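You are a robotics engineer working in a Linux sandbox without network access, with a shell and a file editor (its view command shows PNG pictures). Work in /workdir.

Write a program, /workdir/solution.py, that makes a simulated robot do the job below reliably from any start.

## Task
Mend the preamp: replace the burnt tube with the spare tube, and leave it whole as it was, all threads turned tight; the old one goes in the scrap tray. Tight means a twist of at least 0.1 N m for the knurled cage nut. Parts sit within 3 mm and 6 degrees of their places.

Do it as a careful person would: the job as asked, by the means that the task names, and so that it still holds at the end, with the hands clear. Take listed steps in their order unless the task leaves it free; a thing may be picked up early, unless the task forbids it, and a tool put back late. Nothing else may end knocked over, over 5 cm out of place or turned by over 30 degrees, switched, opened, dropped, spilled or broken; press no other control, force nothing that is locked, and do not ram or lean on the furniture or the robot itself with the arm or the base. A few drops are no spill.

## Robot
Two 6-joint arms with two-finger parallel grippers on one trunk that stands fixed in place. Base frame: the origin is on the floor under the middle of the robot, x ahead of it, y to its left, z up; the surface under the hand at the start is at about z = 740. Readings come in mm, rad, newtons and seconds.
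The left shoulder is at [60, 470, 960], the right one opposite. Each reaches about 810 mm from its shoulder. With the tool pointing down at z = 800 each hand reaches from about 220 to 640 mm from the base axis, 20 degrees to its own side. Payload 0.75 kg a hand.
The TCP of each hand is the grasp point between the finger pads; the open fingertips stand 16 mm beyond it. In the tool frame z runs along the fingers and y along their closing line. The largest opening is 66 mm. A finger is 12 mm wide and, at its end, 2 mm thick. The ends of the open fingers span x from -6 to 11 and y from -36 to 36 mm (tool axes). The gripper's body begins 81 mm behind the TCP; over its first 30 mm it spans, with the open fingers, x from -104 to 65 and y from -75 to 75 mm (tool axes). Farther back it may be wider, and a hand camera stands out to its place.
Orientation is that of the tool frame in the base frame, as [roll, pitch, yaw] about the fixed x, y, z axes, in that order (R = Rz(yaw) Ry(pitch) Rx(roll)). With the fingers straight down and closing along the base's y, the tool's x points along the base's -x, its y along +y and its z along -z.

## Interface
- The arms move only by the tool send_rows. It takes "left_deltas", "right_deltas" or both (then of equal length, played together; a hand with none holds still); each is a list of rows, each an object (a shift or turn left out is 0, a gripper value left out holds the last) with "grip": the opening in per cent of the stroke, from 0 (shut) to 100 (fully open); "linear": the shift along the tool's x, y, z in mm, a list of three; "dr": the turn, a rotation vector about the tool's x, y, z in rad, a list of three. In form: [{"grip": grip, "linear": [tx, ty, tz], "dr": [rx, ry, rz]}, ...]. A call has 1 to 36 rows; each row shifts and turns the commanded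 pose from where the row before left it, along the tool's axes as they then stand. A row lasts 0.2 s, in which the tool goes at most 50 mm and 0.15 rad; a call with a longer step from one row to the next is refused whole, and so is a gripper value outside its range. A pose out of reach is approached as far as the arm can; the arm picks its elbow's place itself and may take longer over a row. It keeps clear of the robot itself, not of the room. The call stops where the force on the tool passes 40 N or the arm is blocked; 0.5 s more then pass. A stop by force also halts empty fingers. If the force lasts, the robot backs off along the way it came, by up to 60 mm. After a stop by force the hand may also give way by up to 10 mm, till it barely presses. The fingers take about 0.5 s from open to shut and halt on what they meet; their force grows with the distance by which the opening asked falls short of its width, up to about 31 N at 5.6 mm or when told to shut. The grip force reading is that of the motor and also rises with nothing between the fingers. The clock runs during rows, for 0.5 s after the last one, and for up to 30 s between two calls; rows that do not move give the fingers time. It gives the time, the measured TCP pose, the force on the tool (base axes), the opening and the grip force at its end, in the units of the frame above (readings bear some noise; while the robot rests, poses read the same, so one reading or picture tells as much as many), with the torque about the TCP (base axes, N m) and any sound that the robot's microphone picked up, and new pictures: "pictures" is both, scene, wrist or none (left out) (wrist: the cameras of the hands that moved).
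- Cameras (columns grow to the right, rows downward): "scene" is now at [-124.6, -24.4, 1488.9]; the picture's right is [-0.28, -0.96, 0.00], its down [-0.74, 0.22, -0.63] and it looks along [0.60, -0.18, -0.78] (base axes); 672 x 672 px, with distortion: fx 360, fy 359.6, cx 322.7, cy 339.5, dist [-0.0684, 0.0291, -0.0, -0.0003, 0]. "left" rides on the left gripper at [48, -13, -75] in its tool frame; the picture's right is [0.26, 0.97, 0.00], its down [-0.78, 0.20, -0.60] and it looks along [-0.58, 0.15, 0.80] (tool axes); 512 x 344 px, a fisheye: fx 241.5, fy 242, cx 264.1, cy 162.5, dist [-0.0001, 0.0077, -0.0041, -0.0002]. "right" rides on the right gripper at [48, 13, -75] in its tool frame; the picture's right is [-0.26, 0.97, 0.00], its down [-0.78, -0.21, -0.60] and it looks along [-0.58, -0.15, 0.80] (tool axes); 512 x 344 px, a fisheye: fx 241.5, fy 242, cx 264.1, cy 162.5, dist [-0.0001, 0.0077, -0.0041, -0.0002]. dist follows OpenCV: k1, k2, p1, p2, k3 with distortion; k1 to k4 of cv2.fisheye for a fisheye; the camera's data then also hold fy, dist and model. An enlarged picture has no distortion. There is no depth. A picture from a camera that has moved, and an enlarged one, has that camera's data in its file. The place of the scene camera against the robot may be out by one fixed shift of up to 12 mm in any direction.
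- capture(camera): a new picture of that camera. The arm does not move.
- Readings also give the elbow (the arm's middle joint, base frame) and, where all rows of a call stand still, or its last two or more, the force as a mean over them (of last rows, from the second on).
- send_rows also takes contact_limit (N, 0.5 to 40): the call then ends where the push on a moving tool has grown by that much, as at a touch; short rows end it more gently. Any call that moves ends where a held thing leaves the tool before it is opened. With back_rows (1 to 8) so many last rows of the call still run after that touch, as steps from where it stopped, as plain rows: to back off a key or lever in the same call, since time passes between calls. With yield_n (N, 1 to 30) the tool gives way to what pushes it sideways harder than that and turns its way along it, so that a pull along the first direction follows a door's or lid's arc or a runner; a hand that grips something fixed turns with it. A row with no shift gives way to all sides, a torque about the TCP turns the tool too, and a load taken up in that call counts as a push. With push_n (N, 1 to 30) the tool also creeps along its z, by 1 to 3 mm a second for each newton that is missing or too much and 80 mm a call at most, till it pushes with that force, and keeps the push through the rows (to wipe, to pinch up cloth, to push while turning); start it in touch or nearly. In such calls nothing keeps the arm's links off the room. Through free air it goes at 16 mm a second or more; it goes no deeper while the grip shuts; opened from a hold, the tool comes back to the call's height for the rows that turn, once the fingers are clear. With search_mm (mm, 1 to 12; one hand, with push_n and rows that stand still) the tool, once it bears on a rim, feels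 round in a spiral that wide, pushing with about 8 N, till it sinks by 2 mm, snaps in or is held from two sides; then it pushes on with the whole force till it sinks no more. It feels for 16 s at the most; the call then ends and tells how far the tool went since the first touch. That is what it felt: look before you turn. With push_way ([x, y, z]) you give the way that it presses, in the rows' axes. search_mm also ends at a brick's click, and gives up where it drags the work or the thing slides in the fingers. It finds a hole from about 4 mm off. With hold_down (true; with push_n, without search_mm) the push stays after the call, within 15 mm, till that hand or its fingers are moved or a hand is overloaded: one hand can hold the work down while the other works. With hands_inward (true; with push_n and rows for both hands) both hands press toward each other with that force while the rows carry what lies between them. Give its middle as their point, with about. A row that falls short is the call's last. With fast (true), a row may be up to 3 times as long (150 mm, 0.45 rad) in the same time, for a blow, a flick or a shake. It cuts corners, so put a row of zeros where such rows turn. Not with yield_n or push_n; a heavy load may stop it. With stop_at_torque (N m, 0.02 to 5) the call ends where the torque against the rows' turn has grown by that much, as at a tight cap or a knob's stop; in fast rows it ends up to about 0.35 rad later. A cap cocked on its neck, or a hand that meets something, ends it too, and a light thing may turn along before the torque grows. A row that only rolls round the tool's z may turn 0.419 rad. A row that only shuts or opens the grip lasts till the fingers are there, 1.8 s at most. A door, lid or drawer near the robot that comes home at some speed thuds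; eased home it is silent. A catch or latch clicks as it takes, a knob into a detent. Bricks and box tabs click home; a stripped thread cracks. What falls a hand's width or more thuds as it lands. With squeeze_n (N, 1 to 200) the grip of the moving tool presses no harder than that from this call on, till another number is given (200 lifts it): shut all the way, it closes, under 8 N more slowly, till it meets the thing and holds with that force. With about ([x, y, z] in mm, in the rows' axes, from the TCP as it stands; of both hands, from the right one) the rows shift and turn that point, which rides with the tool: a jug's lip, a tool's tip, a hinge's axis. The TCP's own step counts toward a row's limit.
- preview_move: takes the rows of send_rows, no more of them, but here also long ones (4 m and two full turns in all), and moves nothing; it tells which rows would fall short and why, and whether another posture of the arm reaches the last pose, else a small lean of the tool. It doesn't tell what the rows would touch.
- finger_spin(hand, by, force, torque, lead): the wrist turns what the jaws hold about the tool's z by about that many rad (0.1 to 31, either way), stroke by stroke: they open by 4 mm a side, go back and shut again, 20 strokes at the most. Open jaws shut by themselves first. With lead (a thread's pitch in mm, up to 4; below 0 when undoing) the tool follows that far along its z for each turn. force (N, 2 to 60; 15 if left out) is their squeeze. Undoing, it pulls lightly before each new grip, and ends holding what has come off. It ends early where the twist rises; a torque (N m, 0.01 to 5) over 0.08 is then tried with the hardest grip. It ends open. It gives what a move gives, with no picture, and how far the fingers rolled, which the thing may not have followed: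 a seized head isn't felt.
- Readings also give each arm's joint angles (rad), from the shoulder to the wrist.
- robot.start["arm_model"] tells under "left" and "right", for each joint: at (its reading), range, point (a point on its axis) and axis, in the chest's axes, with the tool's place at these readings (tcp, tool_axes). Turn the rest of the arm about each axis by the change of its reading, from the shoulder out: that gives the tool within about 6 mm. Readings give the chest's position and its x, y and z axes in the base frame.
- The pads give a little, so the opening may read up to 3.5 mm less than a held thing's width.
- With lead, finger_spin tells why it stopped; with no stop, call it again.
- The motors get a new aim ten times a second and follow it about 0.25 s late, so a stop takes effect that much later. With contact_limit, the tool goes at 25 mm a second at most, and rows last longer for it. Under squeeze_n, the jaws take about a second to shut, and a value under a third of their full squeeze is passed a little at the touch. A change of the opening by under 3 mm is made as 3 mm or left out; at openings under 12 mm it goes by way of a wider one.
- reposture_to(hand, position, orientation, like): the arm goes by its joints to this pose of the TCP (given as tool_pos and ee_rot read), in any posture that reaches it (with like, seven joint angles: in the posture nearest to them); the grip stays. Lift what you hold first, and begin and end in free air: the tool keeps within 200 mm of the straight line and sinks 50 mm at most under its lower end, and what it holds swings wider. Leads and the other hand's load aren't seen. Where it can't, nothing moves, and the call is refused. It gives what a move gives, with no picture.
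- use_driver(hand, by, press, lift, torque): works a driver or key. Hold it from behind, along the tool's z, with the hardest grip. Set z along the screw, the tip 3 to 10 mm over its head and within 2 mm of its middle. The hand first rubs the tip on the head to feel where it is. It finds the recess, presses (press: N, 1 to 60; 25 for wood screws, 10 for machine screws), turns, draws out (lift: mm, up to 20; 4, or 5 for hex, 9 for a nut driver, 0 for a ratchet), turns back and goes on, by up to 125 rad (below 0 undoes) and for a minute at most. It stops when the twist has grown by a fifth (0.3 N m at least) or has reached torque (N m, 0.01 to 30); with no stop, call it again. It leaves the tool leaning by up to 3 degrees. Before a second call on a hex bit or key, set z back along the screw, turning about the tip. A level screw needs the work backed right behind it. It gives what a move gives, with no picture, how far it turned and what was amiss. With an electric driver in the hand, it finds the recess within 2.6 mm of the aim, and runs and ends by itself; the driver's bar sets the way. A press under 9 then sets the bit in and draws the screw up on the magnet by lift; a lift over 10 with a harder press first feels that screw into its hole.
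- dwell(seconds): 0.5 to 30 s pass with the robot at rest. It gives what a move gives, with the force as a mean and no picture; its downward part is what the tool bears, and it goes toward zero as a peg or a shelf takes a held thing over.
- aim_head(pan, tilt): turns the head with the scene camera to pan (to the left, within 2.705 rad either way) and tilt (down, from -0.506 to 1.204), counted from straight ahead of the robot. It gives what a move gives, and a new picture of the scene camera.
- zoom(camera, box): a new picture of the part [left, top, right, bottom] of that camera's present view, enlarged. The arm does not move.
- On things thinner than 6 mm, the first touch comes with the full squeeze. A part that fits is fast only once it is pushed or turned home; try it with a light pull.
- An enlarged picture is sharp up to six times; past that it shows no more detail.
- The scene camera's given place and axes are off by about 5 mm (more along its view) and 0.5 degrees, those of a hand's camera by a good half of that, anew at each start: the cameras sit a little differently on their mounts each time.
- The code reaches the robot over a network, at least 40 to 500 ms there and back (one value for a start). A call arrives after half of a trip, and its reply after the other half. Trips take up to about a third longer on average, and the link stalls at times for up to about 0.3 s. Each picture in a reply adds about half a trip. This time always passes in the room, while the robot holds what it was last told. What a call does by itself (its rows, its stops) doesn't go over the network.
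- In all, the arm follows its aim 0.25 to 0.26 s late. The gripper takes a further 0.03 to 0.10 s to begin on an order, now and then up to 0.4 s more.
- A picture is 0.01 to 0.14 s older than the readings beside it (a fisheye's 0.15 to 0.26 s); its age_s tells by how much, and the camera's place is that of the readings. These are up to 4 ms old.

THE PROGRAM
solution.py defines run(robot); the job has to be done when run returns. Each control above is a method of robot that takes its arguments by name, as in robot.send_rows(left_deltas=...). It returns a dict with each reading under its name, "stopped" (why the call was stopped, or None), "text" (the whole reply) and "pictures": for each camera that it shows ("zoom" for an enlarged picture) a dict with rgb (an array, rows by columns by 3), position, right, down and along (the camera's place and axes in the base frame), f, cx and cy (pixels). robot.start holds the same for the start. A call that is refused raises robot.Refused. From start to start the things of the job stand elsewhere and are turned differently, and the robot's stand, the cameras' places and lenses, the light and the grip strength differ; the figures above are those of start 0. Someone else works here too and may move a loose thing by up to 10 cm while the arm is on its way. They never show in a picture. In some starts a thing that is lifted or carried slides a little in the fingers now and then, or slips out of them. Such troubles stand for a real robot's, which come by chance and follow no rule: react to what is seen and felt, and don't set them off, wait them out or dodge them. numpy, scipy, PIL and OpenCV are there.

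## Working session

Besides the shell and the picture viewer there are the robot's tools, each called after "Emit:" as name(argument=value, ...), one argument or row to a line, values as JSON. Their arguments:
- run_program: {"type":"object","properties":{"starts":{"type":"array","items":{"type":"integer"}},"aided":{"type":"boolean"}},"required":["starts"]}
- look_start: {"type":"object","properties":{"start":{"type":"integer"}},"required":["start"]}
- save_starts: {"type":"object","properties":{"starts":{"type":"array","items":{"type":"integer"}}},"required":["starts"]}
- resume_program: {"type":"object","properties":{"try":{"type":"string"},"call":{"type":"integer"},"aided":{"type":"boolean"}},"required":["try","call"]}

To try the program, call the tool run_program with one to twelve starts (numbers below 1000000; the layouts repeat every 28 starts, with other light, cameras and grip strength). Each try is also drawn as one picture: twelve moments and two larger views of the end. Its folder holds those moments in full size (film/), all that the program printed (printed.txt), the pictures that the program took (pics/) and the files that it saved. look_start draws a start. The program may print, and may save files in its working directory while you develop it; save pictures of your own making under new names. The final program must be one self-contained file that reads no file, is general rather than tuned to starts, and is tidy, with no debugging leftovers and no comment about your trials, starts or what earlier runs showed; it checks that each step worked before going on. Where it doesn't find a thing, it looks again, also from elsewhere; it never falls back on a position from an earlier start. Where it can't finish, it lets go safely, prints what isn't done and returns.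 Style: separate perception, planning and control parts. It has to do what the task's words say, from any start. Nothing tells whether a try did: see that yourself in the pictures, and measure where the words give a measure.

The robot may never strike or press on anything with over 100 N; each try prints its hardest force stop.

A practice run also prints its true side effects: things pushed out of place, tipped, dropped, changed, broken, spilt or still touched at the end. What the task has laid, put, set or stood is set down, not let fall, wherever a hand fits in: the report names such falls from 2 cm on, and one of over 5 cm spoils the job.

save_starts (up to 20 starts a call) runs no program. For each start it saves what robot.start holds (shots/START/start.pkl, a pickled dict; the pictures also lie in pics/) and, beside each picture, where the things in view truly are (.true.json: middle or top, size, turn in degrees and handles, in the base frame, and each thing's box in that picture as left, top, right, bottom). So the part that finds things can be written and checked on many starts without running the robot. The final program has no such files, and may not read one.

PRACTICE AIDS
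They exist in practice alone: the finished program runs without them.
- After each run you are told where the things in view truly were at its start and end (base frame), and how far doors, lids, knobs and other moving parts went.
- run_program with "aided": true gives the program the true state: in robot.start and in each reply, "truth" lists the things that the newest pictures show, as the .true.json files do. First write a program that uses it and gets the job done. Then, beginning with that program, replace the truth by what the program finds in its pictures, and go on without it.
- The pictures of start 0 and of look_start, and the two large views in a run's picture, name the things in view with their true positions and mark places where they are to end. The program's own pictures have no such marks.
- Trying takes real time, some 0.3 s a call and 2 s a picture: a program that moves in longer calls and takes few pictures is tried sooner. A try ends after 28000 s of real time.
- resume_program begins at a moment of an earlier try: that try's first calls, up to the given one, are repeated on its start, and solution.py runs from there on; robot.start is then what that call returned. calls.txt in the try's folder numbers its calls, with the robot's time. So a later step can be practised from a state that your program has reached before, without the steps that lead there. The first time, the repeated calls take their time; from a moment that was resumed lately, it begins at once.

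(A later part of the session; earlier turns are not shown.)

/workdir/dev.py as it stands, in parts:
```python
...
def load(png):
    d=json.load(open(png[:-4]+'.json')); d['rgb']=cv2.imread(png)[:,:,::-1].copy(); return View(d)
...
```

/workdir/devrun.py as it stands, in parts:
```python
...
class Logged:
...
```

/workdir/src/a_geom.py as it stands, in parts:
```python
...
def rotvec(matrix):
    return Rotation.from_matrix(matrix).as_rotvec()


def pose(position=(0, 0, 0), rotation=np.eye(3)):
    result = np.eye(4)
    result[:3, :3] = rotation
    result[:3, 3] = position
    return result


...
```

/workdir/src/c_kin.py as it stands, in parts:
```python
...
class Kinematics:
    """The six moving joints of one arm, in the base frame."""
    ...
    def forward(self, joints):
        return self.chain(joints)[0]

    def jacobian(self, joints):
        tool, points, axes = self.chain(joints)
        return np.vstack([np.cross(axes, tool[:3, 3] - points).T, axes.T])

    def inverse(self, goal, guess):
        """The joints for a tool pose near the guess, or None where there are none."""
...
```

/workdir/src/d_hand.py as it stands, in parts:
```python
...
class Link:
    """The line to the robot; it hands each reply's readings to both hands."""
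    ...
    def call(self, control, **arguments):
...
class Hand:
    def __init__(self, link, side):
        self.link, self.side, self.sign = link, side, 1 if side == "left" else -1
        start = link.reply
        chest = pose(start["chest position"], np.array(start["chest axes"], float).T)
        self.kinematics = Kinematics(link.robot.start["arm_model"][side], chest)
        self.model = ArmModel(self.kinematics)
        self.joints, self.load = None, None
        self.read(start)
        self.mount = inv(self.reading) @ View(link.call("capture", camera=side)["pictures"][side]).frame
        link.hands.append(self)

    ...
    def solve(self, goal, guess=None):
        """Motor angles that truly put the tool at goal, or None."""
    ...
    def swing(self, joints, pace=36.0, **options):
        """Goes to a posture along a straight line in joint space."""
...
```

```bash
cd /workdir && cat src/ba_vision.py src/bb_parts.py; cat dev.py devrun.py
```

```text
# ======================================================================
# Perception: cameras, solid models and edge fitting
# ======================================================================


class View:
    """One picture with its lens and its pose in the base frame."""

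    def __init__(self, picture):
        self.rgb = np.asarray(picture["rgb"])
        self.height, self.width = self.rgb.shape[:2]
        axes = np.array([picture["right"], picture["down"], picture["along"]], float).T
        self.frame = pose(picture["position"], Rotation.from_matrix(axes).as_matrix())
        self.focal = np.array([picture["f"], picture.get("fy", picture["f"])], float)
        self.centre = np.array([picture["cx"], picture["cy"]], float)
        self.fisheye = picture.get("model") == "fisheye"
        self.dist = np.zeros(5)
        given = np.asarray(picture.get("dist", []), float)
        self.dist[:len(given)] = given
        self.tones = cv2.GaussianBlur(np.sqrt(self.rgb.astype(np.float32) / 255), (0, 0), 0.7)

    @property
    def eye(self):
        return self.frame[:3, 3]

    def _gain(self, square):
        k = self.dist
        if self.fisheye:
            return 1 + square * (k[0] + square * (k[1] + square * (k[2] + square * k[3])))
        return 1 + square * (k[0] + square * (k[1] + square * k[4]))

    def _skew(self, plane):
        x, y = plane[..., 0], plane[..., 1]
        p, q = self.dist[2:4]
        square = x * x + y * y
        return np.stack([2 * p * x * y + q * (square + 2 * x * x),
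                         2 * q * x * y + p * (square + 2 * y * y)], -1)

    def project(self, points):
        local = carry(inv(self.frame), points)
        if self.fisheye:
            radius = np.linalg.norm(local[..., :2], axis=-1, keepdims=True) + 1e-9
            angle = np.minimum(np.arctan2(radius, local[..., 2:]), 1.7)
            plane = local[..., :2] / radius * angle * self._gain(angle ** 2)
        else:
            plane = np.clip(local[..., :2] / np.maximum(local[..., 2:], 1e-3), -4, 4)
            plane = plane * self._gain((plane ** 2).sum(-1, keepdims=True)) + self._skew(plane)
        return plane * self.focal + self.centre

    def rays(self, pixels):
        seen = (np.asarray(pixels, float) - self.centre) / self.focal
        plane = seen
        for _ in range(6):
            skew = 0 if self.fisheye else self._skew(plane)
            plane = (seen - skew) / self._gain((plane ** 2).sum(-1, keepdims=True))
        if self.fisheye:
            angle = np.linalg.norm(plane, axis=-1, keepdims=True) + 1e-9
            local = np.concatenate([plane / angle * np.sin(angle), np.cos(angle)], -1)
        else:
            local = unit(np.concatenate([plane, np.ones_like(plane[..., :1])], -1))
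        return local @ self.frame[:3, :3].T

    def on_level(self, pixels, height):
        rays = self.rays(pixels)
        return self.eye + rays * (height - self.eye[2]) / rays[..., 2:]

    def shows(self, pixels, margin=4):
        pixels = np.asarray(pixels)
        inside = ((pixels > margin) & (pixels < np.array([self.width, self.height]) - 1 - margin)).all(-1)
        if self.fisheye:
            inside &= np.linalg.norm(pixels - [self.width / 2, self.height / 2], axis=-1) < 0.48 * self.width
        return inside

    def sample(self, pixels, image=None):
        pixels = np.asarray(pixels, np.float32)
        return cv2.remap(self.tones if image is None else image, pixels[..., 0], pixels[..., 1],
                         cv2.INTER_LINEAR, borderMode=cv2.BORDER_REPLICATE)


def tone(red, green, blue):
    return np.sqrt(np.array([red, green, blue]) / 255)


UNKNOWN = np.full(3, np.nan)


class Box:
    def __init__(self, xs, ys, zs, colour, fillet=0.0, weight=1.0):
        self.low, self.high = np.sort(np.array([xs, ys, zs], float)).T
        self.colour, self.fillet, self.weight = colour, fillet, weight

    def hit(self, eye, rays):
        first, second = (self.low - eye) / rays, (self.high - eye) / rays
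        near, far = np.minimum(first, second).max(1), np.maximum(first, second).min(1)
        return np.where((near < far) & (near > 0), near, np.inf)

    def edges(self, eye, spacing):
        low, high = self.low + self.fillet, self.high - self.fillet
        points, ways = [], []
        for axis in range(3):
            count = int((high[axis] - low[axis] - 2) / spacing) + 1
            steps = low[axis] + (high[axis] - low[axis]) * (np.arange(count) + 1) / (count + 1)
            for first in (low, high):
                for second in (low, high):
                    line = np.empty((count, 3))
                    line[:, axis] = steps
                    line[:, axis - 1], line[:, axis - 2] = first[axis - 1], second[axis - 2]
                    points.append(line)
                    ways.append(np.tile(np.eye(3)[axis], (count, 1)))
        return _rounded(np.vstack(points), np.vstack(ways), eye, (low + high) / 2, self.fillet)


class Cylinder:
    """Upright in its part's frame."""

    def __init__(self, x, y, radius, zs, colour, fillet=0.0, weight=1.0):
        self.middle, self.radius, self.zs = np.array([x, y], float), radius, zs
        self.colour, self.fillet, self.weight = colour, fillet, weight

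    def hit(self, eye, rays):
        offset = eye[:2] - self.middle
        a, b = (rays[:, :2] ** 2).sum(1) + 1e-12, rays[:, :2] @ offset
        square = b * b - a * (offset @ offset - self.radius ** 2)
        root = np.sqrt(np.maximum(square, 0))
        first, second = (self.zs[0] - eye[2]) / rays[:, 2], (self.zs[1] - eye[2]) / rays[:, 2]
        near = np.maximum((-b - root) / a, np.minimum(first, second))
        far = np.minimum((-b + root) / a, np.maximum(first, second))
        return np.where((square > 0) & (near < far) & (near > 0), near, np.inf)

    def edges(self, eye, spacing):
        radius, low, high = self.radius - self.fillet, self.zs[0] + self.fillet, self.zs[1] - self.fillet
        angles = np.linspace(0, 2 * np.pi, max(10, int(8 * self.radius / spacing)), endpoint=False)
        ring = np.c_[np.cos(angles), np.sin(angles), 0 * angles]
        axis = np.r_[self.middle, 0]
        points = [axis + ring * radius + Z * level for level in (low, high)]
        ways = [np.cross(Z, ring)] * 2
        offset = eye[:2] - self.middle
        count = int((high - low) / spacing)
        if norm(offset) > 1.2 * self.radius and count:
            levels = low + (high - low) * (np.arange(count) + 0.5) / count
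            for sign in (-1, 1):
                angle = np.arctan2(offset[1], offset[0]) + sign * np.arccos(self.radius / norm(offset))
                points.append(axis + radius * np.array([np.cos(angle), np.sin(angle), 0]) + np.outer(levels, Z))
                ways.append(np.tile(Z, (count, 1)))
        return _rounded(np.vstack(points), np.vstack(ways), eye, axis + Z * (low + high) / 2, self.fillet)


class Hull:
    """A convex body; the ridges, pairs of corner numbers, are the edges that may be fitted."""

    fillet = 0.0

    def __init__(self, corners, colour=UNKNOWN, ridges=()):
        self.corners, self.colour, self.ridges = np.array(corners, float), colour, ridges
        self.weight = 1.0 if ridges else 0.0
        self.planes = np.unique(ConvexHull(self.corners).equations.round(6), axis=0)

    def hit(self, eye, rays):
        slope = rays @ self.planes[:, :3].T
        reach = -(self.planes[:, :3] @ eye + self.planes[:, 3]) / np.where(slope == 0, 1e-12, slope)
        near, far = np.where(slope < 0, reach, -np.inf).max(1), np.where(slope < 0, np.inf, reach).min(1)
        return np.where((near < far) & (far > 0), np.maximum(near, 0), np.inf)

    def edges(self, eye, spacing):
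        points, ways = [], []
        for ridge in self.ridges:
            start, end = self.corners[list(ridge)]
            count = int(norm(end - start) / spacing) + 1
            points.append(start + np.outer((np.arange(count) + 1) / (count + 1), end - start))
            ways.append(np.tile(unit(end - start), (count, 1)))
        return _rounded(np.vstack(points), np.vstack(ways), eye, self.corners.mean(0), 0.0)


def _rounded(points, ways, eye, middle, fillet):
    """Edge points moved out to where a rounded edge shows its outline."""
    outward = unit(np.cross(ways, points - eye))
    outward *= np.sign(((points - middle) * outward).sum(1, keepdims=True) + 1e-9)
    return points + outward * fillet, ways, outward


def cast(eye, rays, scene, backdrop):
    """Depth and nominal colour of what each ray meets; scene is a list of (solids, pose)."""
    depth, colour = np.full(len(rays), np.inf), np.tile(backdrop, (len(rays), 1))
    for solids, frame in scene:
        local_eye, local_rays = carry(inv(frame), eye), rays @ frame[:3, :3] + 1e-12
        for solid in solids:
            reach = solid.hit(local_eye, local_rays)
            nearer = reach < depth
            depth[nearer], colour[nearer] = reach[nearer], solid.colour
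    return depth, colour


def visible_edges(view, bodies, others, backdrop):
    """Points, directions, expected colour steps and weights of the bodies' visible edges."""
    found = []
    for solids, frame in bodies:
        eye = carry(inv(frame), view.eye)
        spacing = float(np.clip(6 * norm(eye) / view.focal[0], 1.5, 4.0))
        for solid in solids:
            if solid.weight:
                points, ways, outward = solid.edges(eye, spacing)
                found.append(np.c_[carry(frame, points), ways @ frame[:3, :3].T, outward @ frame[:3, :3].T,
                                   np.tile([solid.fillet, solid.weight], (len(points), 1))])
    found = np.vstack(found)
    found = found[view.shows(view.project(found[:, :3]))]
    points, ways, outward, fillet, weight = found[:, :3], found[:, 3:6], found[:, 6:9], found[:, 9], found[:, 10]
    distance = np.linalg.norm(points - view.eye, axis=1)
    aside = (np.maximum(1.3 * distance / view.focal[0], 0.3) + 0.5 * fillet)[:, None]
    scene = list(bodies) + list(others)
    inner_depth, inner = cast(view.eye, unit(points - outward * aside - view.eye), scene, backdrop)
    outer_depth, outer = cast(view.eye, unit(points + outward * aside - view.eye), scene, backdrop)
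    slack = 2 + 5 * aside[:, 0]
    keep = (np.abs(inner_depth - distance) < slack + 4) & (outer_depth > distance - slack)
    keep &= np.linalg.norm(np.nan_to_num(outer - inner), axis=1) > 0.12
    keep &= np.abs((unit(points - view.eye) * ways).sum(1)) < 0.96
    return points[keep], outward[keep], ways[keep], (outer - inner)[keep], weight[keep]


class Fit:
    """The motion about a pivot that brings a model onto the picture, and how well it lies there."""

    def __init__(self, twist, pivot, covariance, count, support):
        self.twist, self.motion, self.covariance = twist, twist_pose(twist, pivot), covariance
        self.count, self.support = count, support

    def holds(self, support=0.5, count=12):
        return self.support >= support and self.count >= count


def edge_responses(view, points, outward, ways, steps, reach):
    """For each edge point, how well the picture shows its colour step at offsets across the edge."""
    pixels = view.project(points)
    along = unit(view.project(points + 0.1 * ways) - pixels)
    across = along[:, ::-1] * [1, -1]
    across *= np.sign(((view.project(points + 0.1 * outward) - pixels) * across).sum(1, keepdims=True))
    offsets = np.arange(-reach - 1, reach + 1.25, 0.5)
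    lines = pixels[:, None] + offsets[None, :, None] * across[:, None]
    profile = sum(view.sample(lines + side * along[:, None]) for side in (-1, 0, 1)) / 3
    change = profile[:, 4:] - profile[:, :-4]
    response = np.maximum((change * unit(steps)[:, None]).sum(-1), 0)
    response *= (response / (np.linalg.norm(change, axis=-1) + 1e-6)) ** 2
    return pixels, across, offsets[2:-2], response


def edge_peaks(offsets, response, count=3):
    """The strongest local maxima of each response: their offsets and strengths (0 to 1)."""
    before, here, after = response[:, :-2], response[:, 1:-1], response[:, 2:]
    height = np.where((here >= before) & (here > after), here, 0)
    place = offsets[1:-1] + 0.25 * (before - after) / np.minimum(before - 2 * here + after, -1e-9)
    best = np.argsort(-height, axis=1)[:, :count]
    height, place = np.take_along_axis(height, best, 1), np.take_along_axis(place, best, 1)
    strength = height ** 2 / (height ** 2 + 0.04 ** 2) * height / (height[:, :1] + 1e-9) ** 0.5 / (height + 1e-9) ** 0.5
    return np.where(height > 0, place, 0), strength


def fit_edges(view, bodies, others, pivot, spread, reaches=(8, 5, 3), backdrop=None, start=None):
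    """Moves the bodies together till their edges lie on those of the picture.

    spread is the prior: standard deviations (or a covariance) of shift and turn about pivot.
    """
    backdrop = WOOD if backdrop is None else backdrop
    spread = np.asarray(spread, float)
    covariance = spread if spread.ndim == 2 else np.diag(spread ** 2)
    prior = np.linalg.inv(covariance)
    twist = np.zeros(6) if start is None else np.r_[carry(start, pivot) - pivot, rotvec(start[:3, :3])]
    for reach in reaches:
        moved = [(solids, twist_pose(twist, pivot) @ frame) for solids, frame in bodies]
        points, outward, ways, steps, weight = visible_edges(view, moved, others, backdrop)
        if len(points) < 6:
            return Fit(np.zeros(6), pivot, covariance, len(points), 0.0)
        pixels, across, offsets, response = edge_responses(view, points, outward, ways, steps, reach)
        place, strength = edge_peaks(offsets, response)
        slope = np.stack([((view.project(points + 0.01 * axis) - pixels) * across).sum(1) * 100
                          for axis in np.eye(3)], 1)
        jacobian = np.c_[slope, np.cross(points - pivot - twist[:3], slope)]
        worth = 0.5 / (1 + len(points) / 120)
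        step = np.zeros(6)
        for width in np.geomspace(0.6 * reach, max(0.7, 0.2 * reach), 8):
            miss = place - (jacobian @ step)[:, None]
            belief = strength * np.exp(-0.5 * (miss / width) ** 2)
            belief /= belief.sum(1, keepdims=True) + 0.15
            share = belief.sum(1)
            goal = (belief * place).sum(1) / (share + 1e-9)
            trust = worth * share * weight
            information = jacobian.T @ (jacobian * trust[:, None]) + prior
            step = np.linalg.solve(information, jacobian.T @ (trust * goal) - prior @ twist)
        twist = twist + step
    support = float(np.average((strength * (np.abs(miss) < 1.3)).max(1), weights=weight))
    return Fit(twist, pivot, np.linalg.inv(information), len(points), support)


def search_edges(view, bodies, others, pivot, reach, rolls=(0.0,), backdrop=None, stride=2.0):
    """The turn about the camera that lays the bodies best on the picture, within reach pixels."""
    backdrop = WOOD if backdrop is None else backdrop
    points, outward, _, steps, weight = visible_edges(view, bodies, others, backdrop)
    if len(points) < 6:
        return np.eye(4)
    chosen = slice(None, None, 1 + len(points) // 260)
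    points, outward, steps, weight = points[chosen], outward[chosen], unit(steps[chosen]), weight[chosen]
    across = unit(view.project(points + 0.1 * outward) - view.project(points)) * stride
    soft = cv2.GaussianBlur(view.tones, (0, 0), 0.5 * stride)
    sight = unit(pivot - view.eye)
    first = unit(np.cross(sight, view.frame[:3, 1]))
    angles = np.arange(-reach, reach + stride / 2, stride) / view.focal[0]
    turns = Rotation.from_rotvec((angles[:, None, None] * first + angles[None, :, None] * np.cross(sight, first))
                                 .reshape(-1, 3)).as_matrix()
    best = (-1.0, np.eye(3))
    for roll in rolls:
        rolled = turns @ rot(sight * roll)
        pixels = view.project((points - view.eye) @ rolled.transpose(0, 2, 1) + view.eye)
        change = view.sample(pixels + across, soft) - view.sample(pixels - across, soft)
        response = np.maximum((change * steps).sum(-1), 0)
        response *= (response / (np.linalg.norm(change, axis=-1) + 1e-6)) ** 2
        score = (response ** 2 / (response ** 2 + 0.07 ** 2) * weight).sum(1)
        if score.max() > best[0]:
            best = (score.max(), rolled[score.argmax()])
    return pose(view.eye - best[1] @ view.eye, best[1])


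# ======================================================================
# Perception: models of the things
# ======================================================================

WOOD, BLACK, TEAL = tone(225, 180, 125), tone(40, 37, 40), tone(50, 75, 85)
RED, GOLD, SILVER, CREAM = tone(140, 58, 40), tone(190, 145, 40), tone(190, 180, 175), tone(140, 115, 85)


def finger_solids(opening, colour=UNKNOWN, margin=0.0):
    """Both fingers in the tool frame, grown by margin."""
    solids = []
    for side in (-1, 1):
        wedge = np.array([(-1.1, 0, 15), (8.4, 0, 15), (-1.1, 2.4, 15), (8.4, 2.4, 15),
                          (-20.8, 5.4, -40), (19, 5.4, -40), (-20.8, 27.5, -40), (19, 27.5, -40)])
        wedge += margin * np.array([(x, y, z) for z in (1, 0) for y in (-1, 1) for x in (-1, 1)])
        root = np.array([(x, y, z) for y in (5, 29) for x, z in
                         ((17, -32), (25, -33), (30, -39), (30, -48), (22, -80), (-28, -80), (-28, -52), (-21, -38))],
                        float)
        for corners in (wedge, root):
            corners[:, 1] = side * (corners[:, 1] + opening / 2)
        solids += [Hull(wedge, colour, () if margin else ((0, 1), (0, 4), (3, 7))), Hull(root)]
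    return solids


TABLE = 740.0
POST_Y, TUBE_Y = 88.0, 47.0
DECK, POST_TOP, TUBE_FOOT, BAR_FOOT, CAGE_FOOT, NUT_FOOT = 50.3, 143.0, 52.0, 123.0, 51.0, 135.0
NUT_HEIGHT, BAR_HEIGHT, CAGE_TOP, HANDLE_TOP = 12.0, 9.0, 84.0, 100.5


def chassis_solids():
    """The preamp without its loose parts; its origin lies on the table under the middle socket."""
    solids = [Box((-39, 116), (-110, 110), (1, DECK), TEAL, 1.5),
              Box((-39.4, -39), (-109, 109), (2, DECK - 1), CREAM, weight=0),
              Box((60.9, 107.7), (7.2, 82.7), (40, 95.8), BLACK, 4)]
    solids += [Cylinder(86, y, 12, (40, 90.3), SILVER, 2) for y in (-35.3, -75.2)]
    return solids


def cage_solids():
    top = (CAGE_TOP - 1.5, CAGE_TOP)
    slots = [side * middle + edge for side in (-1, 1) for middle in (40, 54, 68) for edge in (-3.7, 3.7)]
    ends = sorted(slots + [-106, 106])
    solids = [Box((-17, 17), ends[i:i + 2], top, BLACK) for i in range(0, len(ends), 2)]
    for side in (-1, 1):
        solids += [Box((side * 17, side * 28), (-106, 106), top, BLACK),
                   Box((-28, 28), (side * 103, side * 106), (0, top[0]), BLACK),
                   Box((side * 24, side * 27), (-103, 103), (2, top[0] - 1), UNKNOWN, weight=0)]
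    return solids + [Box((-6.5, 6.5), (-23, 23), (CAGE_TOP - 2, HANDLE_TOP), SILVER, 2)]


def bar_solids():
    return [Box((-12.2, 12.2), (-98, 98), (0, BAR_HEIGHT), RED)]


def nut_solids():
    return [Cylinder(0, 0, 9.65, (0, NUT_HEIGHT), GOLD),
            Cylinder(0, 0, 2.5, (NUT_HEIGHT - 0.1, NUT_HEIGHT + 0.05), BLACK)]


class Thing:
    """A part with its model and its place: in the base frame, or in the frame of the hand that holds it."""

    def __init__(self, name, solids, frame=None):
        self.name, self.solids, self.place = name, solids, frame
        self.holder, self.seated = None, False

    @property
    def frame(self):
        return self.place if self.holder is None else self.holder.frame @ self.place

    @property
    def body(self):
        return self.solids, self.frame

    def put(self, frame):
        self.place = frame if self.holder is None else inv(self.holder.frame) @ frame

    def hand_to(self, holder):
        frame = self.frame
        self.holder, self.seated = holder, False
        self.put(frame)

import glob, json, pickle, os, sys
for f in sorted(glob.glob('/workdir/src/*.py')):
    exec(compile(open(f).read(), f, 'exec'))
np.set_printoptions(precision=2,suppress=True,linewidth=170)
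def load(png):
    d=json.load(open(png[:-4]+'.json')); d['rgb']=cv2.imread(png)[:,:,::-1].copy(); return View(d)
def overlay(view,bodies,others=(),scale=2,backdrop=None,img=None,col=(0,255,0)):
    im=cv2.resize(view.rgb,None,fx=scale,fy=scale,interpolation=cv2.INTER_CUBIC) if img is None else img
    p=visible_edges(view,bodies,others,WOOD if backdrop is None else backdrop)[0]
    for u in view.project(p):
        cv2.circle(im,tuple(np.round(((u+.5)*scale-.5)*16).astype(int)),14,col,-1,cv2.LINE_AA,4)
    return im
def save(im,name='m'): cv2.imwrite(f'/workdir/pics/{name}.png',im[:,:,::-1])
def grid(ims,cols):
    h=max(i.shape[0] for i in ims);w=max(i.shape[1] for i in ims);rows=-(-len(ims)//cols)
    M=np.zeros((h*rows,w*cols,3),np.uint8)
    for k,i in enumerate(ims): M[k//cols*h:k//cols*h+i.shape[0],k%cols*w:k%cols*w+i.shape[1]]=i
    return M
def label(im,t):
    cv2.putText(im,t,(4,14),cv2.FONT_HERSHEY_SIMPLEX,.5,(0,0,0),3,cv2.LINE_AA);cv2.putText(im,t,(4,14),cv2.FONT_HERSHEY_SIMPLEX,.5,(255,255,0),1,cv2.LINE_AA); return im
from dev import *
import time
class Logged:
    def __init__(s,r):
        s._r=r; s.start=r.start; s.Refused=r.Refused; s.n=0; s.truth=r.start.get('truth')
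    def __getattr__(s,name):
        def f(**kw):
            r=getattr(s._r,name)(**kw); s.n+=1
            if 'truth' in r: s.truth=r['truth']
            if 'time' in r: s.t=r['time']
            extra=[l for l in r['text'].split('\n') if not l.startswith(('left_','right_','chest','head','time','left joints','right joints')) and 'times;' not in l]
            if extra or r['stopped']: print(f'   #{s.n} {name}:',r['stopped'],extra)
            return r
        return f
def truth(robot,name):
    return [t for t in robot.truth if t['name']==name and 'centre' in t]
def tshow(robot,*names):
    for n in names:
        for t in truth(robot,n): print('   truth',n,t['centre'],t['yaw'],t['tilt'],t['foot_top_z'])
def fmt(tw): return f"{tw[:3]} {np.degrees(tw[3:])}"
```

```bash
cd /workdir && cat > solution.py <<'EOF'
import sys; sys.path.insert(0,'/workdir')
from devrun import *
def run(robot):
    robot=Logged(robot); link=Link(robot)
    L,R=Hand(link,'left'),Hand(link,'right')
    R.swing(R.solve(pose((280,-330,1050),DOWN)))
    K=L.kinematics; log=[]
    for P0 in ((407,148,1000),(430,30,960)):
        G=pose(P0,rot(Z*-60*DEG)@DOWN)
        L.swing(L.solve(G))
        r=link.call('reposture_to',hand='left',position=list(P0),orientation=Rotation.from_matrix(G[:3,:3]).as_euler('xyz').tolist())
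        q0=K.inverse(G,L.joints); st={'q':q0.copy()}
        def rec(tag):
            d=(st['q']-L.joints)*1000; log.append((tag,link.reply['time'],st['q'].copy(),L.joints.copy(),link.reply['left_wrist_force'],link.reply['left_ft_torque']))
            print(f"{tag:8s} t={link.reply['time']:.1f} cmd",((st['q']-q0)*1000).round(1),'act',((L.joints-q0)*1000).round(1),'lag',d.round(1),link.reply['left_wrist_force'])
        def go(qs,tag,rest=0):
            fr=[K.forward(st['q'])]+[K.forward(q) for q in qs]
            steps=[inv(a)@b for a,b in zip(fr,fr[1:])]
            link.call('send_rows',left_deltas=[{"linear": s[:3, 3].tolist(), "dr": rotvec(s[:3, :3]).tolist()} for s in steps]+[{}]*rest)
            st['q']=qs[-1].copy(); rec(tag)
        rec('start'); link.call('dwell',seconds=2); rec('dwell')
        u=np.array([.3,1,1,.3,.3,.3])*0.008
        for k in range(7): go([st['q']+u],'up')
        for k in range(3): link.call('dwell',seconds=1.5); rec('dwell')
        for k in range(12): go([st['q']-u],'down')
        for k in range(3): link.call('dwell',seconds=1.5); rec('dwell')
        go([st['q']+u*5*(i+1)/4 for i in range(4)],'up5')
        go([st['q']+u*5*(i+1)/4 for i in range(4)],'up5')
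        go([st['q']+u*5*(i+1)/4 for i in range(4)],'up5')
        for k in range(2): link.call('dwell',seconds=1.5); rec('dwell')
        go([st['q']-u*15*(i+1)/4 for i in range(4)],'dn15')
        for k in range(2): link.call('dwell',seconds=1.5); rec('dwell')
    pickle.dump(log,open('log.pkl','wb'))
EOF
```

```text
(no output)
```

Emit:
run_program(
  starts=[1],
)

```text
start 1: the program crashed; ended at 55 s after 39 calls; force stops 0; side effects: none; picture: runs/009_start1/film.png
truly, at the start (base frame, mm): clamp bar middle [407.0, 60.0, 868.0], turned -90.0 degrees; tube cage middle [407.0, 60.0, 841.0], turned -90.0 degrees; left tube middle [407.0, 107.0, 830.0], turned -90.0 degrees; spare tube middle [347.0, 368.0, 754.0], turned -138.0 degrees; right tube middle [407.0, 13.0, 830.0], turned -90.0 degrees; knurled cage nut middle [407.0, 148.0, 881.0], turned -90.0 degrees; knurled cage nut middle [407.0, -28.0, 881.0], turned -90.0 degrees; burnt tube middle [407.0, 60.0, 830.0], turned -90.0 degrees; scrap tray top [455.0, -174.0, 744.0], turned -77.0 degrees; tube stand middle [418.0, 239.0, 749.0], turned -53.0 degrees; tube preamp middle [445.0, 60.0, 811.0], turned -90.0 degrees; scrap tray middle [455.0, -174.0, 753.0], turned -77.0 degrees; preamp leaflet middle [717.0, 111.0, 873.0], turned -71.0 degrees
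truly, at the end (base frame, mm): clamp bar middle [407.0, 60.0, 868.0], turned -90.0 degrees; tube cage middle [407.0, 60.0, 841.0], turned -90.0 degrees; left tube middle [407.0, 107.0, 830.0], turned -90.0 degrees; spare tube middle [347.0, 368.0, 754.0], turned -138.0 degrees; right tube middle [407.0, 13.0, 830.0], turned -90.0 degrees; knurled cage nut middle [407.0, 148.0, 881.0], turned -90.0 degrees; knurled cage nut middle [407.0, -28.0, 881.0], turned -90.0 degrees; burnt tube middle [407.0, 60.0, 830.0], turned -90.0 degrees; scrap tray top [455.0, -174.0, 744.0], turned -77.0 degrees; tube preamp middle [445.0, 60.0, 811.0], turned -90.0 degrees; tube stand middle [418.0, 239.0, 749.0], turned -53.0 degrees; preamp leaflet middle [717.0, 111.0, 873.0], turned -71.0 degrees; scrap tray middle [455.0, -174.0, 753.0], turned -77.0 degrees
g [ -2.1 -45.9  -9.6  -1.9  -4.8   1.6] [1.2, -3.0, -5.6]
down     t=32.4 cmd [ -9.6 -32.  -32.   -9.6  -9.6  -9.6] act [ -8.   15.9 -22.   -8.6  -4.4 -11. ] lag [ -1.6 -47.9 -10.   -1.   -5.2   1.4] [-1.7, 0.6, -9.0]
down     t=33.4 cmd [-12. -40. -40. -12. -12. -12.] act [-11.7   9.3 -37.3  -9.4  -4.3 -14.1] lag [ -0.3 -49.3  -2.7  -2.6  -7.7   2.1] [-1.7, 0.6, -8.1]
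dwell    t=35.6 cmd [-12. -40. -40. -12. -12. -12.] act [-11.8   8.9 -41.9  -9.7  -2.5 -13.6] lag [ -0.2 -48.9   1.9  -2.3  -9.5   1.6] [-0.6, -0.5, -7.4]
dwell    t=37.8 cmd [-12. -40. -40. -12. -12. -12.] act [-12.5   7.3 -43.1  -9.7  -2.8 -13.8] lag [  0.5 -47.3   3.1  -2.3  -9.2   1.8] [1.2, -2.5, -5.6]
dwell    t=40.0 cmd [-12. -40. -40. -12. -12. -12.] act [-12.8   6.3 -44.5  -9.5  -2.2 -13.9] lag [  0.8 -46.3   4.5  -2.5  -9.8   1.9] [2.2, -2.5, -5.1]
up5      t=41.6 cmd [ 0. -0.  0.  0.  0. -0.] act [ -2.9   8.  -11.2  -3.    2.4  -5.3] lag [ 2.9 -8.  11.2  3.  -2.4  5.3] [3.0, -2.0, 5.2]
up5      t=43.1 cmd [12. 40. 40. 12. 12. 12.] act [ 9.  42.3 38.   9.2  6.8  9.8] lag [ 3.  -2.3  2.   2.8  5.2  2.2] [2.9, -1.5, 5.7]
up5      t=44.6 cmd [24. 80. 80. 24. 24. 24.] act [19.7 77.4 86.8 23.4 16.9 19.2] lag [ 4.3  2.6 -6.8  0.6  7.1  4.8] [2.6, -0.6, 4.5]
dwell    t=46.9 cmd [24. 80. 80. 24. 24. 24.] act [20.1 79.3 88.1 22.8 18.  18.9] lag [ 3.9  0.7 -8.1  1.2  6.   5.1] [-0.5, 0.5, 3.5]
dwell    t=49.1 cmd [24. 80. 80. 24. 24. 24.] act [20.2 79.1 89.5 23.3 18.7 18.9] lag [ 3.8  0.9 -9.5  0.7  5.3  5.1] [-0.1, 0.6, 3.7]
dn15     t=50.6 cmd [-12. -40. -40. -12. -12. -12.] act [-12.8  -0.8 -22.   -6.4  -4.8 -11.2] lag [  0.8 -39.2 -18.   -5.6  -7.2  -0.8] [-2.0, -1.0, -6.4]
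dwell    t=52.8 cmd [-12. -40. -40. -12. -12. -12.] act [-14.3  -2.  -26.9  -6.4  -4.1 -12. ] lag [  2.3 -38.  -13.1  -5.6  -7.9   0. ] [0.6, -1.0, -6.3]
dwell    t=55.0 cmd [-12. -40. -40. -12. -12. -12.] act [-14.8  -3.  -28.6  -6.7  -6.1 -12.1] lag [  2.8 -37.  -11.4  -5.3  -5.9   0.1] [1.1, -1.9, -5.4]
Traceback (most recent call last):
  File "solution.py", line 10, in run
    L.swing(L.solve(G))
    ~~~~~~~^^^^^^^^^^^^
  File "/workdir/src/d_hand.py", line 106, in swing
    way = joints - self.joints
          ~~~~~~~^~~~~~~~~~~~~
TypeError: unsupported operand type(s) for -: 'NoneType' and 'float'
```

```bash
cd /workdir && cat runs/009_start1/printed.txt | head -60
```

```text
   #1 capture: None ['taken']
   #2 capture: None ['taken']
start    t=6.0 cmd [0. 0. 0. 0. 0. 0.] act [-1.4  2.5 -0.5 -1.7  2.6  2.1] lag [ 1.4 -2.5  0.5  1.7 -2.6 -2.1] [3.2, -2.5, 7.4]
dwell    t=8.7 cmd [0. 0. 0. 0. 0. 0.] act [-1.   2.6  2.9 -2.1  0.8  1.7] lag [ 1.  -2.6 -2.9  2.1 -0.8 -1.7] [1.6, -1.4, 5.2]
up       t=9.7 cmd [2.4 8.  8.  2.4 2.4 2.4] act [ 0.3 11.2  6.6 -2.   0.9  2.3] lag [ 2.1 -3.2  1.4  4.4  1.5  0.1] [2.7, -0.8, 6.2]
up       t=10.6 cmd [ 4.8 16.  16.   4.8  4.8  4.8] act [ 1.7 15.  21.9  0.3  0.7  3.2] lag [ 3.1  1.  -5.9  4.5  4.1  1.6] [1.6, -1.2, 5.6]
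up       t=11.6 cmd [ 7.2 24.  24.   7.2  7.2  7.2] act [ 2.9 27.6 22.   5.3  4.9  3. ] lag [ 4.3 -3.6  2.   1.9  2.3  4.2] [0.8, -0.1, 3.2]
up       t=12.5 cmd [ 9.6 32.  32.   9.6  9.6  9.6] act [ 6.2 36.9 32.3  5.4  7.5  6.9] lag [ 3.4 -4.9 -0.3  4.2  2.1  2.7] [-1.9, 3.1, 1.4]
up       t=13.4 cmd [12. 40. 40. 12. 12. 12.] act [11.1 45.  38.   9.1  8.  11.9] lag [ 0.9 -5.   2.   2.9  4.   0.1] [3.6, -2.1, 4.5]
up       t=14.3 cmd [14.4 48.  48.  14.4 14.4 14.4] act [13.6 51.5 47.4  9.1  9.3 13.9] lag [ 0.8 -3.5  0.6  5.3  5.1  0.5] [1.0, 1.1, 3.4]
up       t=15.3 cmd [16.8 56.  56.  16.8 16.8 16.8] act [16.7 58.8 54.8 12.5 13.3 15.8] lag [ 0.1 -2.8  1.2  4.3  3.5  1. ] [1.9, -0.7, 3.7]
dwell    t=17.5 cmd [16.8 56.  56.  16.8 16.8 16.8] act [17.4 60.5 55.1 12.  15.  16. ] lag [-0.6 -4.5  0.9  4.8  1.8  0.8] [-0.7, 1.0, 2.8]
dwell    t=19.7 cmd [16.8 56.  56.  16.8 16.8 16.8] act [17.9 60.7 57.  12.1 14.8 16.2] lag [-1.1 -4.7 -1.   4.7  2.   0.6] [-1.8, 1.3, 2.2]
dwell    t=21.9 cmd [16.8 56.  56.  16.8 16.8 16.8] act [18.  61.6 57.4 12.6 15.2 16.2] lag [-1.2 -5.6 -1.4  4.2  1.6  0.6] [-1.2, 3.2, 3.0]
down     t=22.9 cmd [14.4 48.  48.  14.4 14.4 14.4] act [18.1 61.8 57.2 12.5 17.  16.2] lag [ -3.7 -13.8  -9.2   1.9  -2.6  -1.8] [-12.1, 10.9, -5.0]
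down     t=23.9 cmd [12. 40. 40. 12. 12. 12.] act [15.1 61.8 47.  12.  16.7 13.9] lag [ -3.1 -21.8  -7.   -0.   -4.7  -1.9] [-11.0, 10.2, -5.9]
down     t=24.8 cmd [ 9.6 32.  32.   9.6  9.6  9.6] act [14.5 62.  44.7  9.9 13.4 13.7] lag [ -4.9 -30.  -12.7  -0.3  -3.8  -4.1] [-4.4, 3.2, -4.1]
down     t=25.8 cmd [ 7.2 24.  24.   7.2  7.2  7.2] act [11.7 61.6 35.8  9.4 11.5 11.9] lag [ -4.5 -37.6 -11.8  -2.2  -4.3  -4.7] [-2.2, 0.9, -4.7]
down     t=26.7 cmd [ 4.8 16.  16.   4.8  4.8  4.8] act [10.1 60.  26.2  4.   6.4 11.7] lag [ -5.3 -44.  -10.2   0.8  -1.6  -6.9] [3.2, -3.9, -4.4]
down     t=27.7 cmd [2.4 8.  8.  2.4 2.4 2.4] act [ 4.1 58.3 11.4  3.7  7.2  6.9] lag [ -1.7 -50.3  -3.4  -1.3  -4.8  -4.5] [0.3, -1.7, -8.0]
down     t=28.6 cmd [0. 0. 0. 0. 0. 0.] act [ 3.9 48.2  9.8 -0.   4.6  6.8] lag [ -3.9 -48.2  -9.8   0.   -4.6  -6.8] [0.5, -1.1, -6.4]
down     t=29.6 cmd [-2.4 -8.  -8.  -2.4 -2.4 -2.4] act [ 2.  42.3 -0.7 -2.5  2.3  5.3] lag [ -4.4 -50.3  -7.3   0.1  -4.7  -7.7] [-1.6, 0.9, -9.2]
down     t=30.5 cmd [ -4.8 -16.  -16.   -4.8  -4.8  -4.8] act [ 0.4 34.5 -9.3 -7.   2.5  4.9] lag [ -5.2 -50.5  -6.7   2.2  -7.3  -9.7] [-1.6, 0.6, -8.4]
down     t=31.5 cmd [ -7.2 -24.  -24.   -7.2  -7.2  -7.2] act [ -5.1  21.9 -14.4  -5.3  -2.4  -8.8] lag [ -2.1 -45.9  -9.6  -1.9  -4.8   1.6] [1.2, -3.0, -5.6]
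down     t=32.4 cmd [ -9.6 -32.  -32.   -9.6  -9.6  -9.6] act [ -8.   15.9 -22.   -8.6  -4.4 -11. ] lag [ -1.6 -47.9 -10.   -1.   -5.2   1.4] [-1.7, 0.6, -9.0]
down     t=33.4 cmd [-12. -40. -40. -12. -12. -12.] act [-11.7   9.3 -37.3  -9.4  -4.3 -14.1] lag [ -0.3 -49.3  -2.7  -2.6  -7.7   2.1] [-1.7, 0.6, -8.1]
dwell    t=35.6 cmd [-12. -40. -40. -12. -12. -12.] act [-11.8   8.9 -41.9  -9.7  -2.5 -13.6] lag [ -0.2 -48.9   1.9  -2.3  -9.5   1.6] [-0.6, -0.5, -7.4]
dwell    t=37.8 cmd [-12. -40. -40. -12. -12. -12.] act [-12.5   7.3 -43.1  -9.7  -2.8 -13.8] lag [  0.5 -47.3   3.1  -2.3  -9.2   1.8] [1.2, -2.5, -5.6]
dwell    t=40.0 cmd [-12. -40. -40. -12. -12. -12.] act [-12.8   6.3 -44.5  -9.5  -2.2 -13.9] lag [  0.8 -46.3   4.5  -2.5  -9.8   1.9] [2.2, -2.5, -5.1]
up5      t=41.6 cmd [ 0. -0.  0.  0.  0. -0.] act [ -2.9   8.  -11.2  -3.    2.4  -5.3] lag [ 2.9 -8.  11.2  3.  -2.4  5.3] [3.0, -2.0, 5.2]
up5      t=43.1 cmd [12. 40. 40. 12. 12. 12.] act [ 9.  42.3 38.   9.2  6.8  9.8] lag [ 3.  -2.3  2.   2.8  5.2  2.2] [2.9, -1.5, 5.7]
up5      t=44.6 cmd [24. 80. 80. 24. 24. 24.] act [19.7 77.4 86.8 23.4 16.9 19.2] lag [ 4.3  2.6 -6.8  0.6  7.1  4.8] [2.6, -0.6, 4.5]
dwell    t=46.9 cmd [24. 80. 80. 24. 24. 24.] act [20.1 79.3 88.1 22.8 18.  18.9] lag [ 3.9  0.7 -8.1  1.2  6.   5.1] [-0.5, 0.5, 3.5]
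dwell    t=49.1 cmd [24. 80. 80. 24. 24. 24.] act [20.2 79.1 89.5 23.3 18.7 18.9] lag [ 3.8  0.9 -9.5  0.7  5.3  5.1] [-0.1, 0.6, 3.7]
dn15     t=50.6 cmd [-12. -40. -40. -12. -12. -12.] act [-12.8  -0.8 -22.   -6.4  -4.8 -11.2] lag [  0.8 -39.2 -18.   -5.6  -7.2  -0.8] [-2.0, -1.0, -6.4]
dwell    t=52.8 cmd [-12. -40. -40. -12. -12. -12.] act [-14.3  -2.  -26.9  -6.4  -4.1 -12. ] lag [  2.3 -38.  -13.1  -5.6  -7.9   0. ] [0.6, -1.0, -6.3]
dwell    t=55.0 cmd [-12. -40. -40. -12. -12. -12.] act [-14.8  -3.  -28.6  -6.7  -6.1 -12.1] lag [  2.8 -37.  -11.4  -5.3  -5.9   0.1] [1.1, -1.9, -5.4]
Traceback (most recent call last):
  File "solution.py", line 10, in run
    L.swing(L.solve(G))
    ~~~~~~~^^^^^^^^^^^^
  File "/workdir/src/d_hand.py", line 106, in swing
    way = joints - self.joints
          ~~~~~~~^~~~~~~~~~~~~
TypeError: unsupported operand type(s) for -: 'NoneType' and 'float'
```

```bash
cd /workdir && cat > t8.py <<'EOF'
from dev import *
import re
st=pickle.load(open('shots/1/start.pkl','rb'))
chest=pose(st["chest position"], np.array(st["chest axes"], float).T)
K=Kinematics(st['arm_model']['left'],chest)
G=pose((407,148,1000),rot(Z*-60*DEG)@DOWN); q0=K.inverse(G,np.array(st['left_joint angles'])[JOINTS]); print(q0)
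rows=[]
for l in open('runs/009_start1/printed.txt'):
    m=re.findall(r'\[([^\]]*)\]',l)
    if 'cmd' in l and len(m)==4: rows.append([np.array(x.replace(',',' ').split(),float) for x in m])
lag=np.array([r[2] for r in rows])/1000; F=np.array([r[3] for r in rows]); act=np.array([r[1] for r in rows])/1000
# F = (J^-T K lag)[:3] + c
A=[];b=[]
for l,f,a in zip(lag,F,act):
    J=K.jacobian(q0+a); J[:3]/=1000
    M=np.linalg.inv(J.T)[:3]
    A.append(np.c_[M*l,np.eye(3)]); b.append(f)
A=np.vstack(A);b=np.concatenate(b)
x=np.linalg.lstsq(A,b,rcond=None)[0]; print(x, (A@x-b).reshape(-1,3).std(0))
print(K.jacobian(q0))
EOF
python3 t8.py; cat runs/009_start1/calls.txt | head; ls runs/009_start1
```

```text
[ 0.75  0.41  1.2  -0.    1.53 -0.3 ]
[ -75.67  -46.25  -58.82 -820.25  272.43   22.44   -1.55    0.98    1.26] [2.82 2.86 2.52]
[[-321.8    29.4  -155.23 -135.75 -146.41    0.08]
 [-346.9   -27.27  144.   -146.33  135.82   -0.01]
 [  -0.   -473.17 -299.61   -0.07    0.07   -0.  ]
 [   0.      0.68    0.68   -0.73    0.68    0.  ]
 [   0.      0.73    0.73    0.68    0.73   -0.  ]
 [  -1.      0.      0.      0.04    0.      1.  ]]
1 0.1 s capture
2 0.5 s capture
3 2.7 s send_rows
4 5.0 s send_rows
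5 6.0 s reposture_to
6 8.7 s dwell
7 9.7 s send_rows
8 10.6 s send_rows
9 11.6 s send_rows
10 12.5 s send_rows
calls.txt
film
film.png
pics
printed.txt
solution.py
```

```bash
cd /workdir && cat > solution.py <<'EOF'
import sys; sys.path.insert(0,'/workdir')
from devrun import *
def run(robot):
    raw=robot; robot=Logged(robot); link=Link(robot)
    L,R=Hand(link,'left'),Hand(link,'right')
    r=raw.preview_move(left_deltas=[{}]); print(r)
    r=raw.preview_move(left_deltas=[{'linear':[-600,0,0]}]); print(r)
    R.swing(R.solve(pose((280,-330,1050),DOWN)))
    for H,plist in ((L,((407,148,900),(430,60,930),(330,330,800),(300,150,1000))),(R,((407,-100,930),(450,-200,800)))):
      K=H.kinematics
      if H is R: L.swing(L.solve(pose((280,330,1050),DOWN)))
      for P0 in plist:
        P0=(P0[0],P0[1],P0[2]+40)
        G=pose(P0,rot(Z*-60*DEG*H.sign)@DOWN)
        q0=K.inverse(G,H.joints)
        if q0 is None: print('no',P0); continue
        H.swing(q0)
        r=link.call('reposture_to',hand=H.side,position=list(P0),orientation=Rotation.from_matrix(G[:3,:3]).as_euler('xyz').tolist())
        st={'q':q0.copy()}; print(H.side,P0,q0)
        def rec(tag):
            d=(st['q']-H.joints)*1000
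            print(f"{tag:8s} t={link.reply['time']:.1f} cmd",((st['q']-q0)*1000).round(1),'lag',d.round(1),link.reply[H.side+'_wrist_force'],link.reply[H.side+'_ft_torque'])
        def go(qs,tag,rest=0):
            fr=[K.forward(st['q'])]+[K.forward(q) for q in qs]
            steps=[inv(a)@b for a,b in zip(fr,fr[1:])]
            link.call('send_rows',**{H.side+'_deltas':[{"linear": s[:3, 3].tolist(), "dr": rotvec(s[:3, :3]).tolist()} for s in steps]+[{}]*rest})
            st['q']=qs[-1].copy(); rec(tag)
        u=np.array([.3,1,-1,.3,.3,.3])*0.008
        for s in (-6,-3,-1,6,3,1):
            go([st['q']+u*s*(i+1)/2 for i in range(2)],str(s))
        u=np.array([.3,1,1,.3,.3,.3])*0.008
        for s in (-6,-3,-1,6,3,1):
            go([st['q']+u*s*(i+1)/2 for i in range(2)],str(s))
EOF
```

```text
(no output)
```

Emit:
run_program(
  starts=[2],
)

```text
start 2: the program ran to its end; ended at 94 s after 90 calls; force stops 0; side effects: none; picture: runs/010_start2/film.png
truly, at the start (base frame, mm): clamp bar middle [457.0, 60.0, 868.0], turned -90.0 degrees; tube cage middle [457.0, 60.0, 841.0], turned -90.0 degrees; left tube middle [457.0, 107.0, 830.0], turned -90.0 degrees; spare tube middle [441.0, 367.0, 754.0], turned 161.0 degrees; right tube middle [457.0, 13.0, 830.0], turned -90.0 degrees; knurled cage nut middle [457.0, 148.0, 881.0], turned -90.0 degrees; knurled cage nut middle [457.0, -28.0, 881.0], turned -90.0 degrees; burnt tube middle [457.0, 60.0, 830.0], turned -90.0 degrees; scrap tray top [490.0, -153.0, 744.0], turned -123.0 degrees; tube stand middle [424.0, 235.0, 749.0], turned -60.0 degrees; scrap tray middle [490.0, -153.0, 753.0], turned -123.0 degrees; tube preamp middle [495.0, 60.0, 811.0], turned -90.0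 degrees
truly, at the end (base frame, mm): clamp bar middle [457.0, 60.0, 868.0], turned -90.0 degrees; tube cage middle [457.0, 60.0, 841.0], turned -90.0 degrees; left tube middle [457.0, 107.0, 830.0], turned -90.0 degrees; spare tube middle [441.0, 367.0, 754.0], turned 161.0 degrees; right tube middle [457.0, 13.0, 830.0], turned -90.0 degrees; knurled cage nut middle [457.0, 148.0, 881.0], turned -90.0 degrees; knurled cage nut middle [457.0, -28.0, 881.0], turned -90.0 degrees; burnt tube middle [457.0, 60.0, 830.0], turned -90.0 degrees; scrap tray top [490.0, -153.0, 744.0], turned -123.0 degrees; scrap tray middle [490.0, -153.0, 753.0], turned -123.0 degrees; tube preamp middle [495.0, 60.0, 811.0], turned -90.0 degrees; tube stand middle [424.0, 235.0, 749.0], turned -60.0 degrees; preamp leaflet middle [736.0, 49.0, 873.0], turned -103.0 degrees
0.] lag [  3.7   2.  -22.5   2.9   4.4   1.6] [-9.7, -10.8, -1.2] [-0.37, 0.21, 0.05]
-6       t=74.7 cmd [-14.4 -48.  -48.  -14.4 -14.4 -14.4] lag [ -2.7 -46.1 -14.   -2.8  -7.2  -2. ] [1.4, 2.2, -5.6] [-0.25, 0.3, -0.02]
-3       t=75.7 cmd [-21.6 -72.  -72.  -21.6 -21.6 -21.6] lag [ -4.5 -44.8 -13.7   0.9  -6.1  -2. ] [0.4, 1.7, -5.3] [-0.07, 0.15, -0.02]
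-1       t=76.7 cmd [-24. -80. -80. -24. -24. -24.] lag [ -4.  -46.7 -11.3  -1.1  -3.9  -1.5] [0.9, 0.6, -6.2] [-0.02, 0.13, -0.01]
6        t=77.7 cmd [ -9.6 -32.  -32.   -9.6  -9.6  -9.6] lag [ 3.2 -6.   5.7 -0.8  1.8  3.8] [0.8, 0.0, 4.3] [0.19, -0.33, 0.01]
3        t=78.6 cmd [-2.4 -8.  -8.  -2.4 -2.4 -2.4] lag [ 0.8 -5.1  3.2  2.6 -0.9  1.1] [2.0, 2.3, 6.3] [-0.26, 0.16, 0.03]
1        t=79.6 cmd [0. 0. 0. 0. 0. 0.] lag [ 2.7 -1.4 -9.   1.7  3.4  1.7] [4.3, 3.3, 6.1] [-0.33, 0.19, 0.01]
right (450, -200, 840) [ 0.61  0.56  1.5  -0.    1.08 -0.44]
-6       t=83.0 cmd [-14.4 -48.   48.  -14.4 -14.4 -14.4] lag [ -3.9 -44.2   2.1  -4.7  -5.7  -0.6] [14.3, 9.9, -3.2] [-0.14, 0.41, -0.04]
-3       t=84.1 cmd [-21.6 -72.   72.  -21.6 -21.6 -21.6] lag [ -4.1 -44.6   5.7  -3.  -11.5   0.1] [14.4, 10.4, -4.0] [-0.16, 0.35, -0.06]
-1       t=85.1 cmd [-24. -80.  80. -24. -24. -24.] lag [ -1.4 -45.    4.7  -0.5  -7.7   1.9] [15.6, 9.3, -3.1] [-0.17, 0.4, -0.06]
6        t=86.1 cmd [ -9.6 -32.   32.   -9.6  -9.6  -9.6] lag [  1.   -3.1 -14.8   6.1   5.8  -1.7] [-13.4, -10.1, 0.4] [0.14, -0.37, 0.06]
3        t=87.1 cmd [-2.4 -8.   8.  -2.4 -2.4 -2.4] lag [  1.4  -6.3 -12.    4.3   1.4   2.1] [-12.5, -9.9, 0.6] [0.19, -0.38, 0.1]
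1        t=88.0 cmd [0. 0. 0. 0. 0. 0.] lag [  0.4  -5.1 -13.2   6.7   3.5   2.7] [-13.3, -10.4, 1.9] [0.14, -0.31, 0.08]
-6       t=89.0 cmd [-14.4 -48.  -48.  -14.4 -14.4 -14.4] lag [ -4.2 -49.9 -10.4   0.8  -5.8  -7.8] [0.4, 0.7, -6.5] [-0.14, 0.36, -0.09]
-3       t=90.0 cmd [-21.6 -72.  -72.  -21.6 -21.6 -21.6] lag [ -2.7 -49.3  -7.   -1.   -6.3   0.3] [-0.8, 0.6, -8.3] [0.03, -0.04, -0.02]
-1       t=91.0 cmd [-24. -80. -80. -24. -24. -24.] lag [ -0.1 -47.4  -9.4  -3.7  -5.2   4.7] [4.5, 3.8, -4.3] [-0.27, 0.28, -0.01]
6        t=92.0 cmd [ -9.6 -32.  -32.   -9.6  -9.6  -9.6] lag [ 5.9 -7.9  5.7 -2.9  1.9  7.1] [1.4, 0.3, 2.9] [0.16, -0.38, 0.02]
3        t=93.0 cmd [-2.4 -8.  -8.  -2.4 -2.4 -2.4] lag [ 4.  -4.5 -0.3  2.5  2.   4.5] [3.0, 0.5, 5.1] [-0.13, 0.11, 0.1]
1        t=94.0 cmd [0. 0. 0. 0. 0. 0.] lag [ 3.7 -4.  -1.1  2.5  4.2  4.5] [2.4, 0.0, 4.6] [-0.01, -0.11, 0.05]
```

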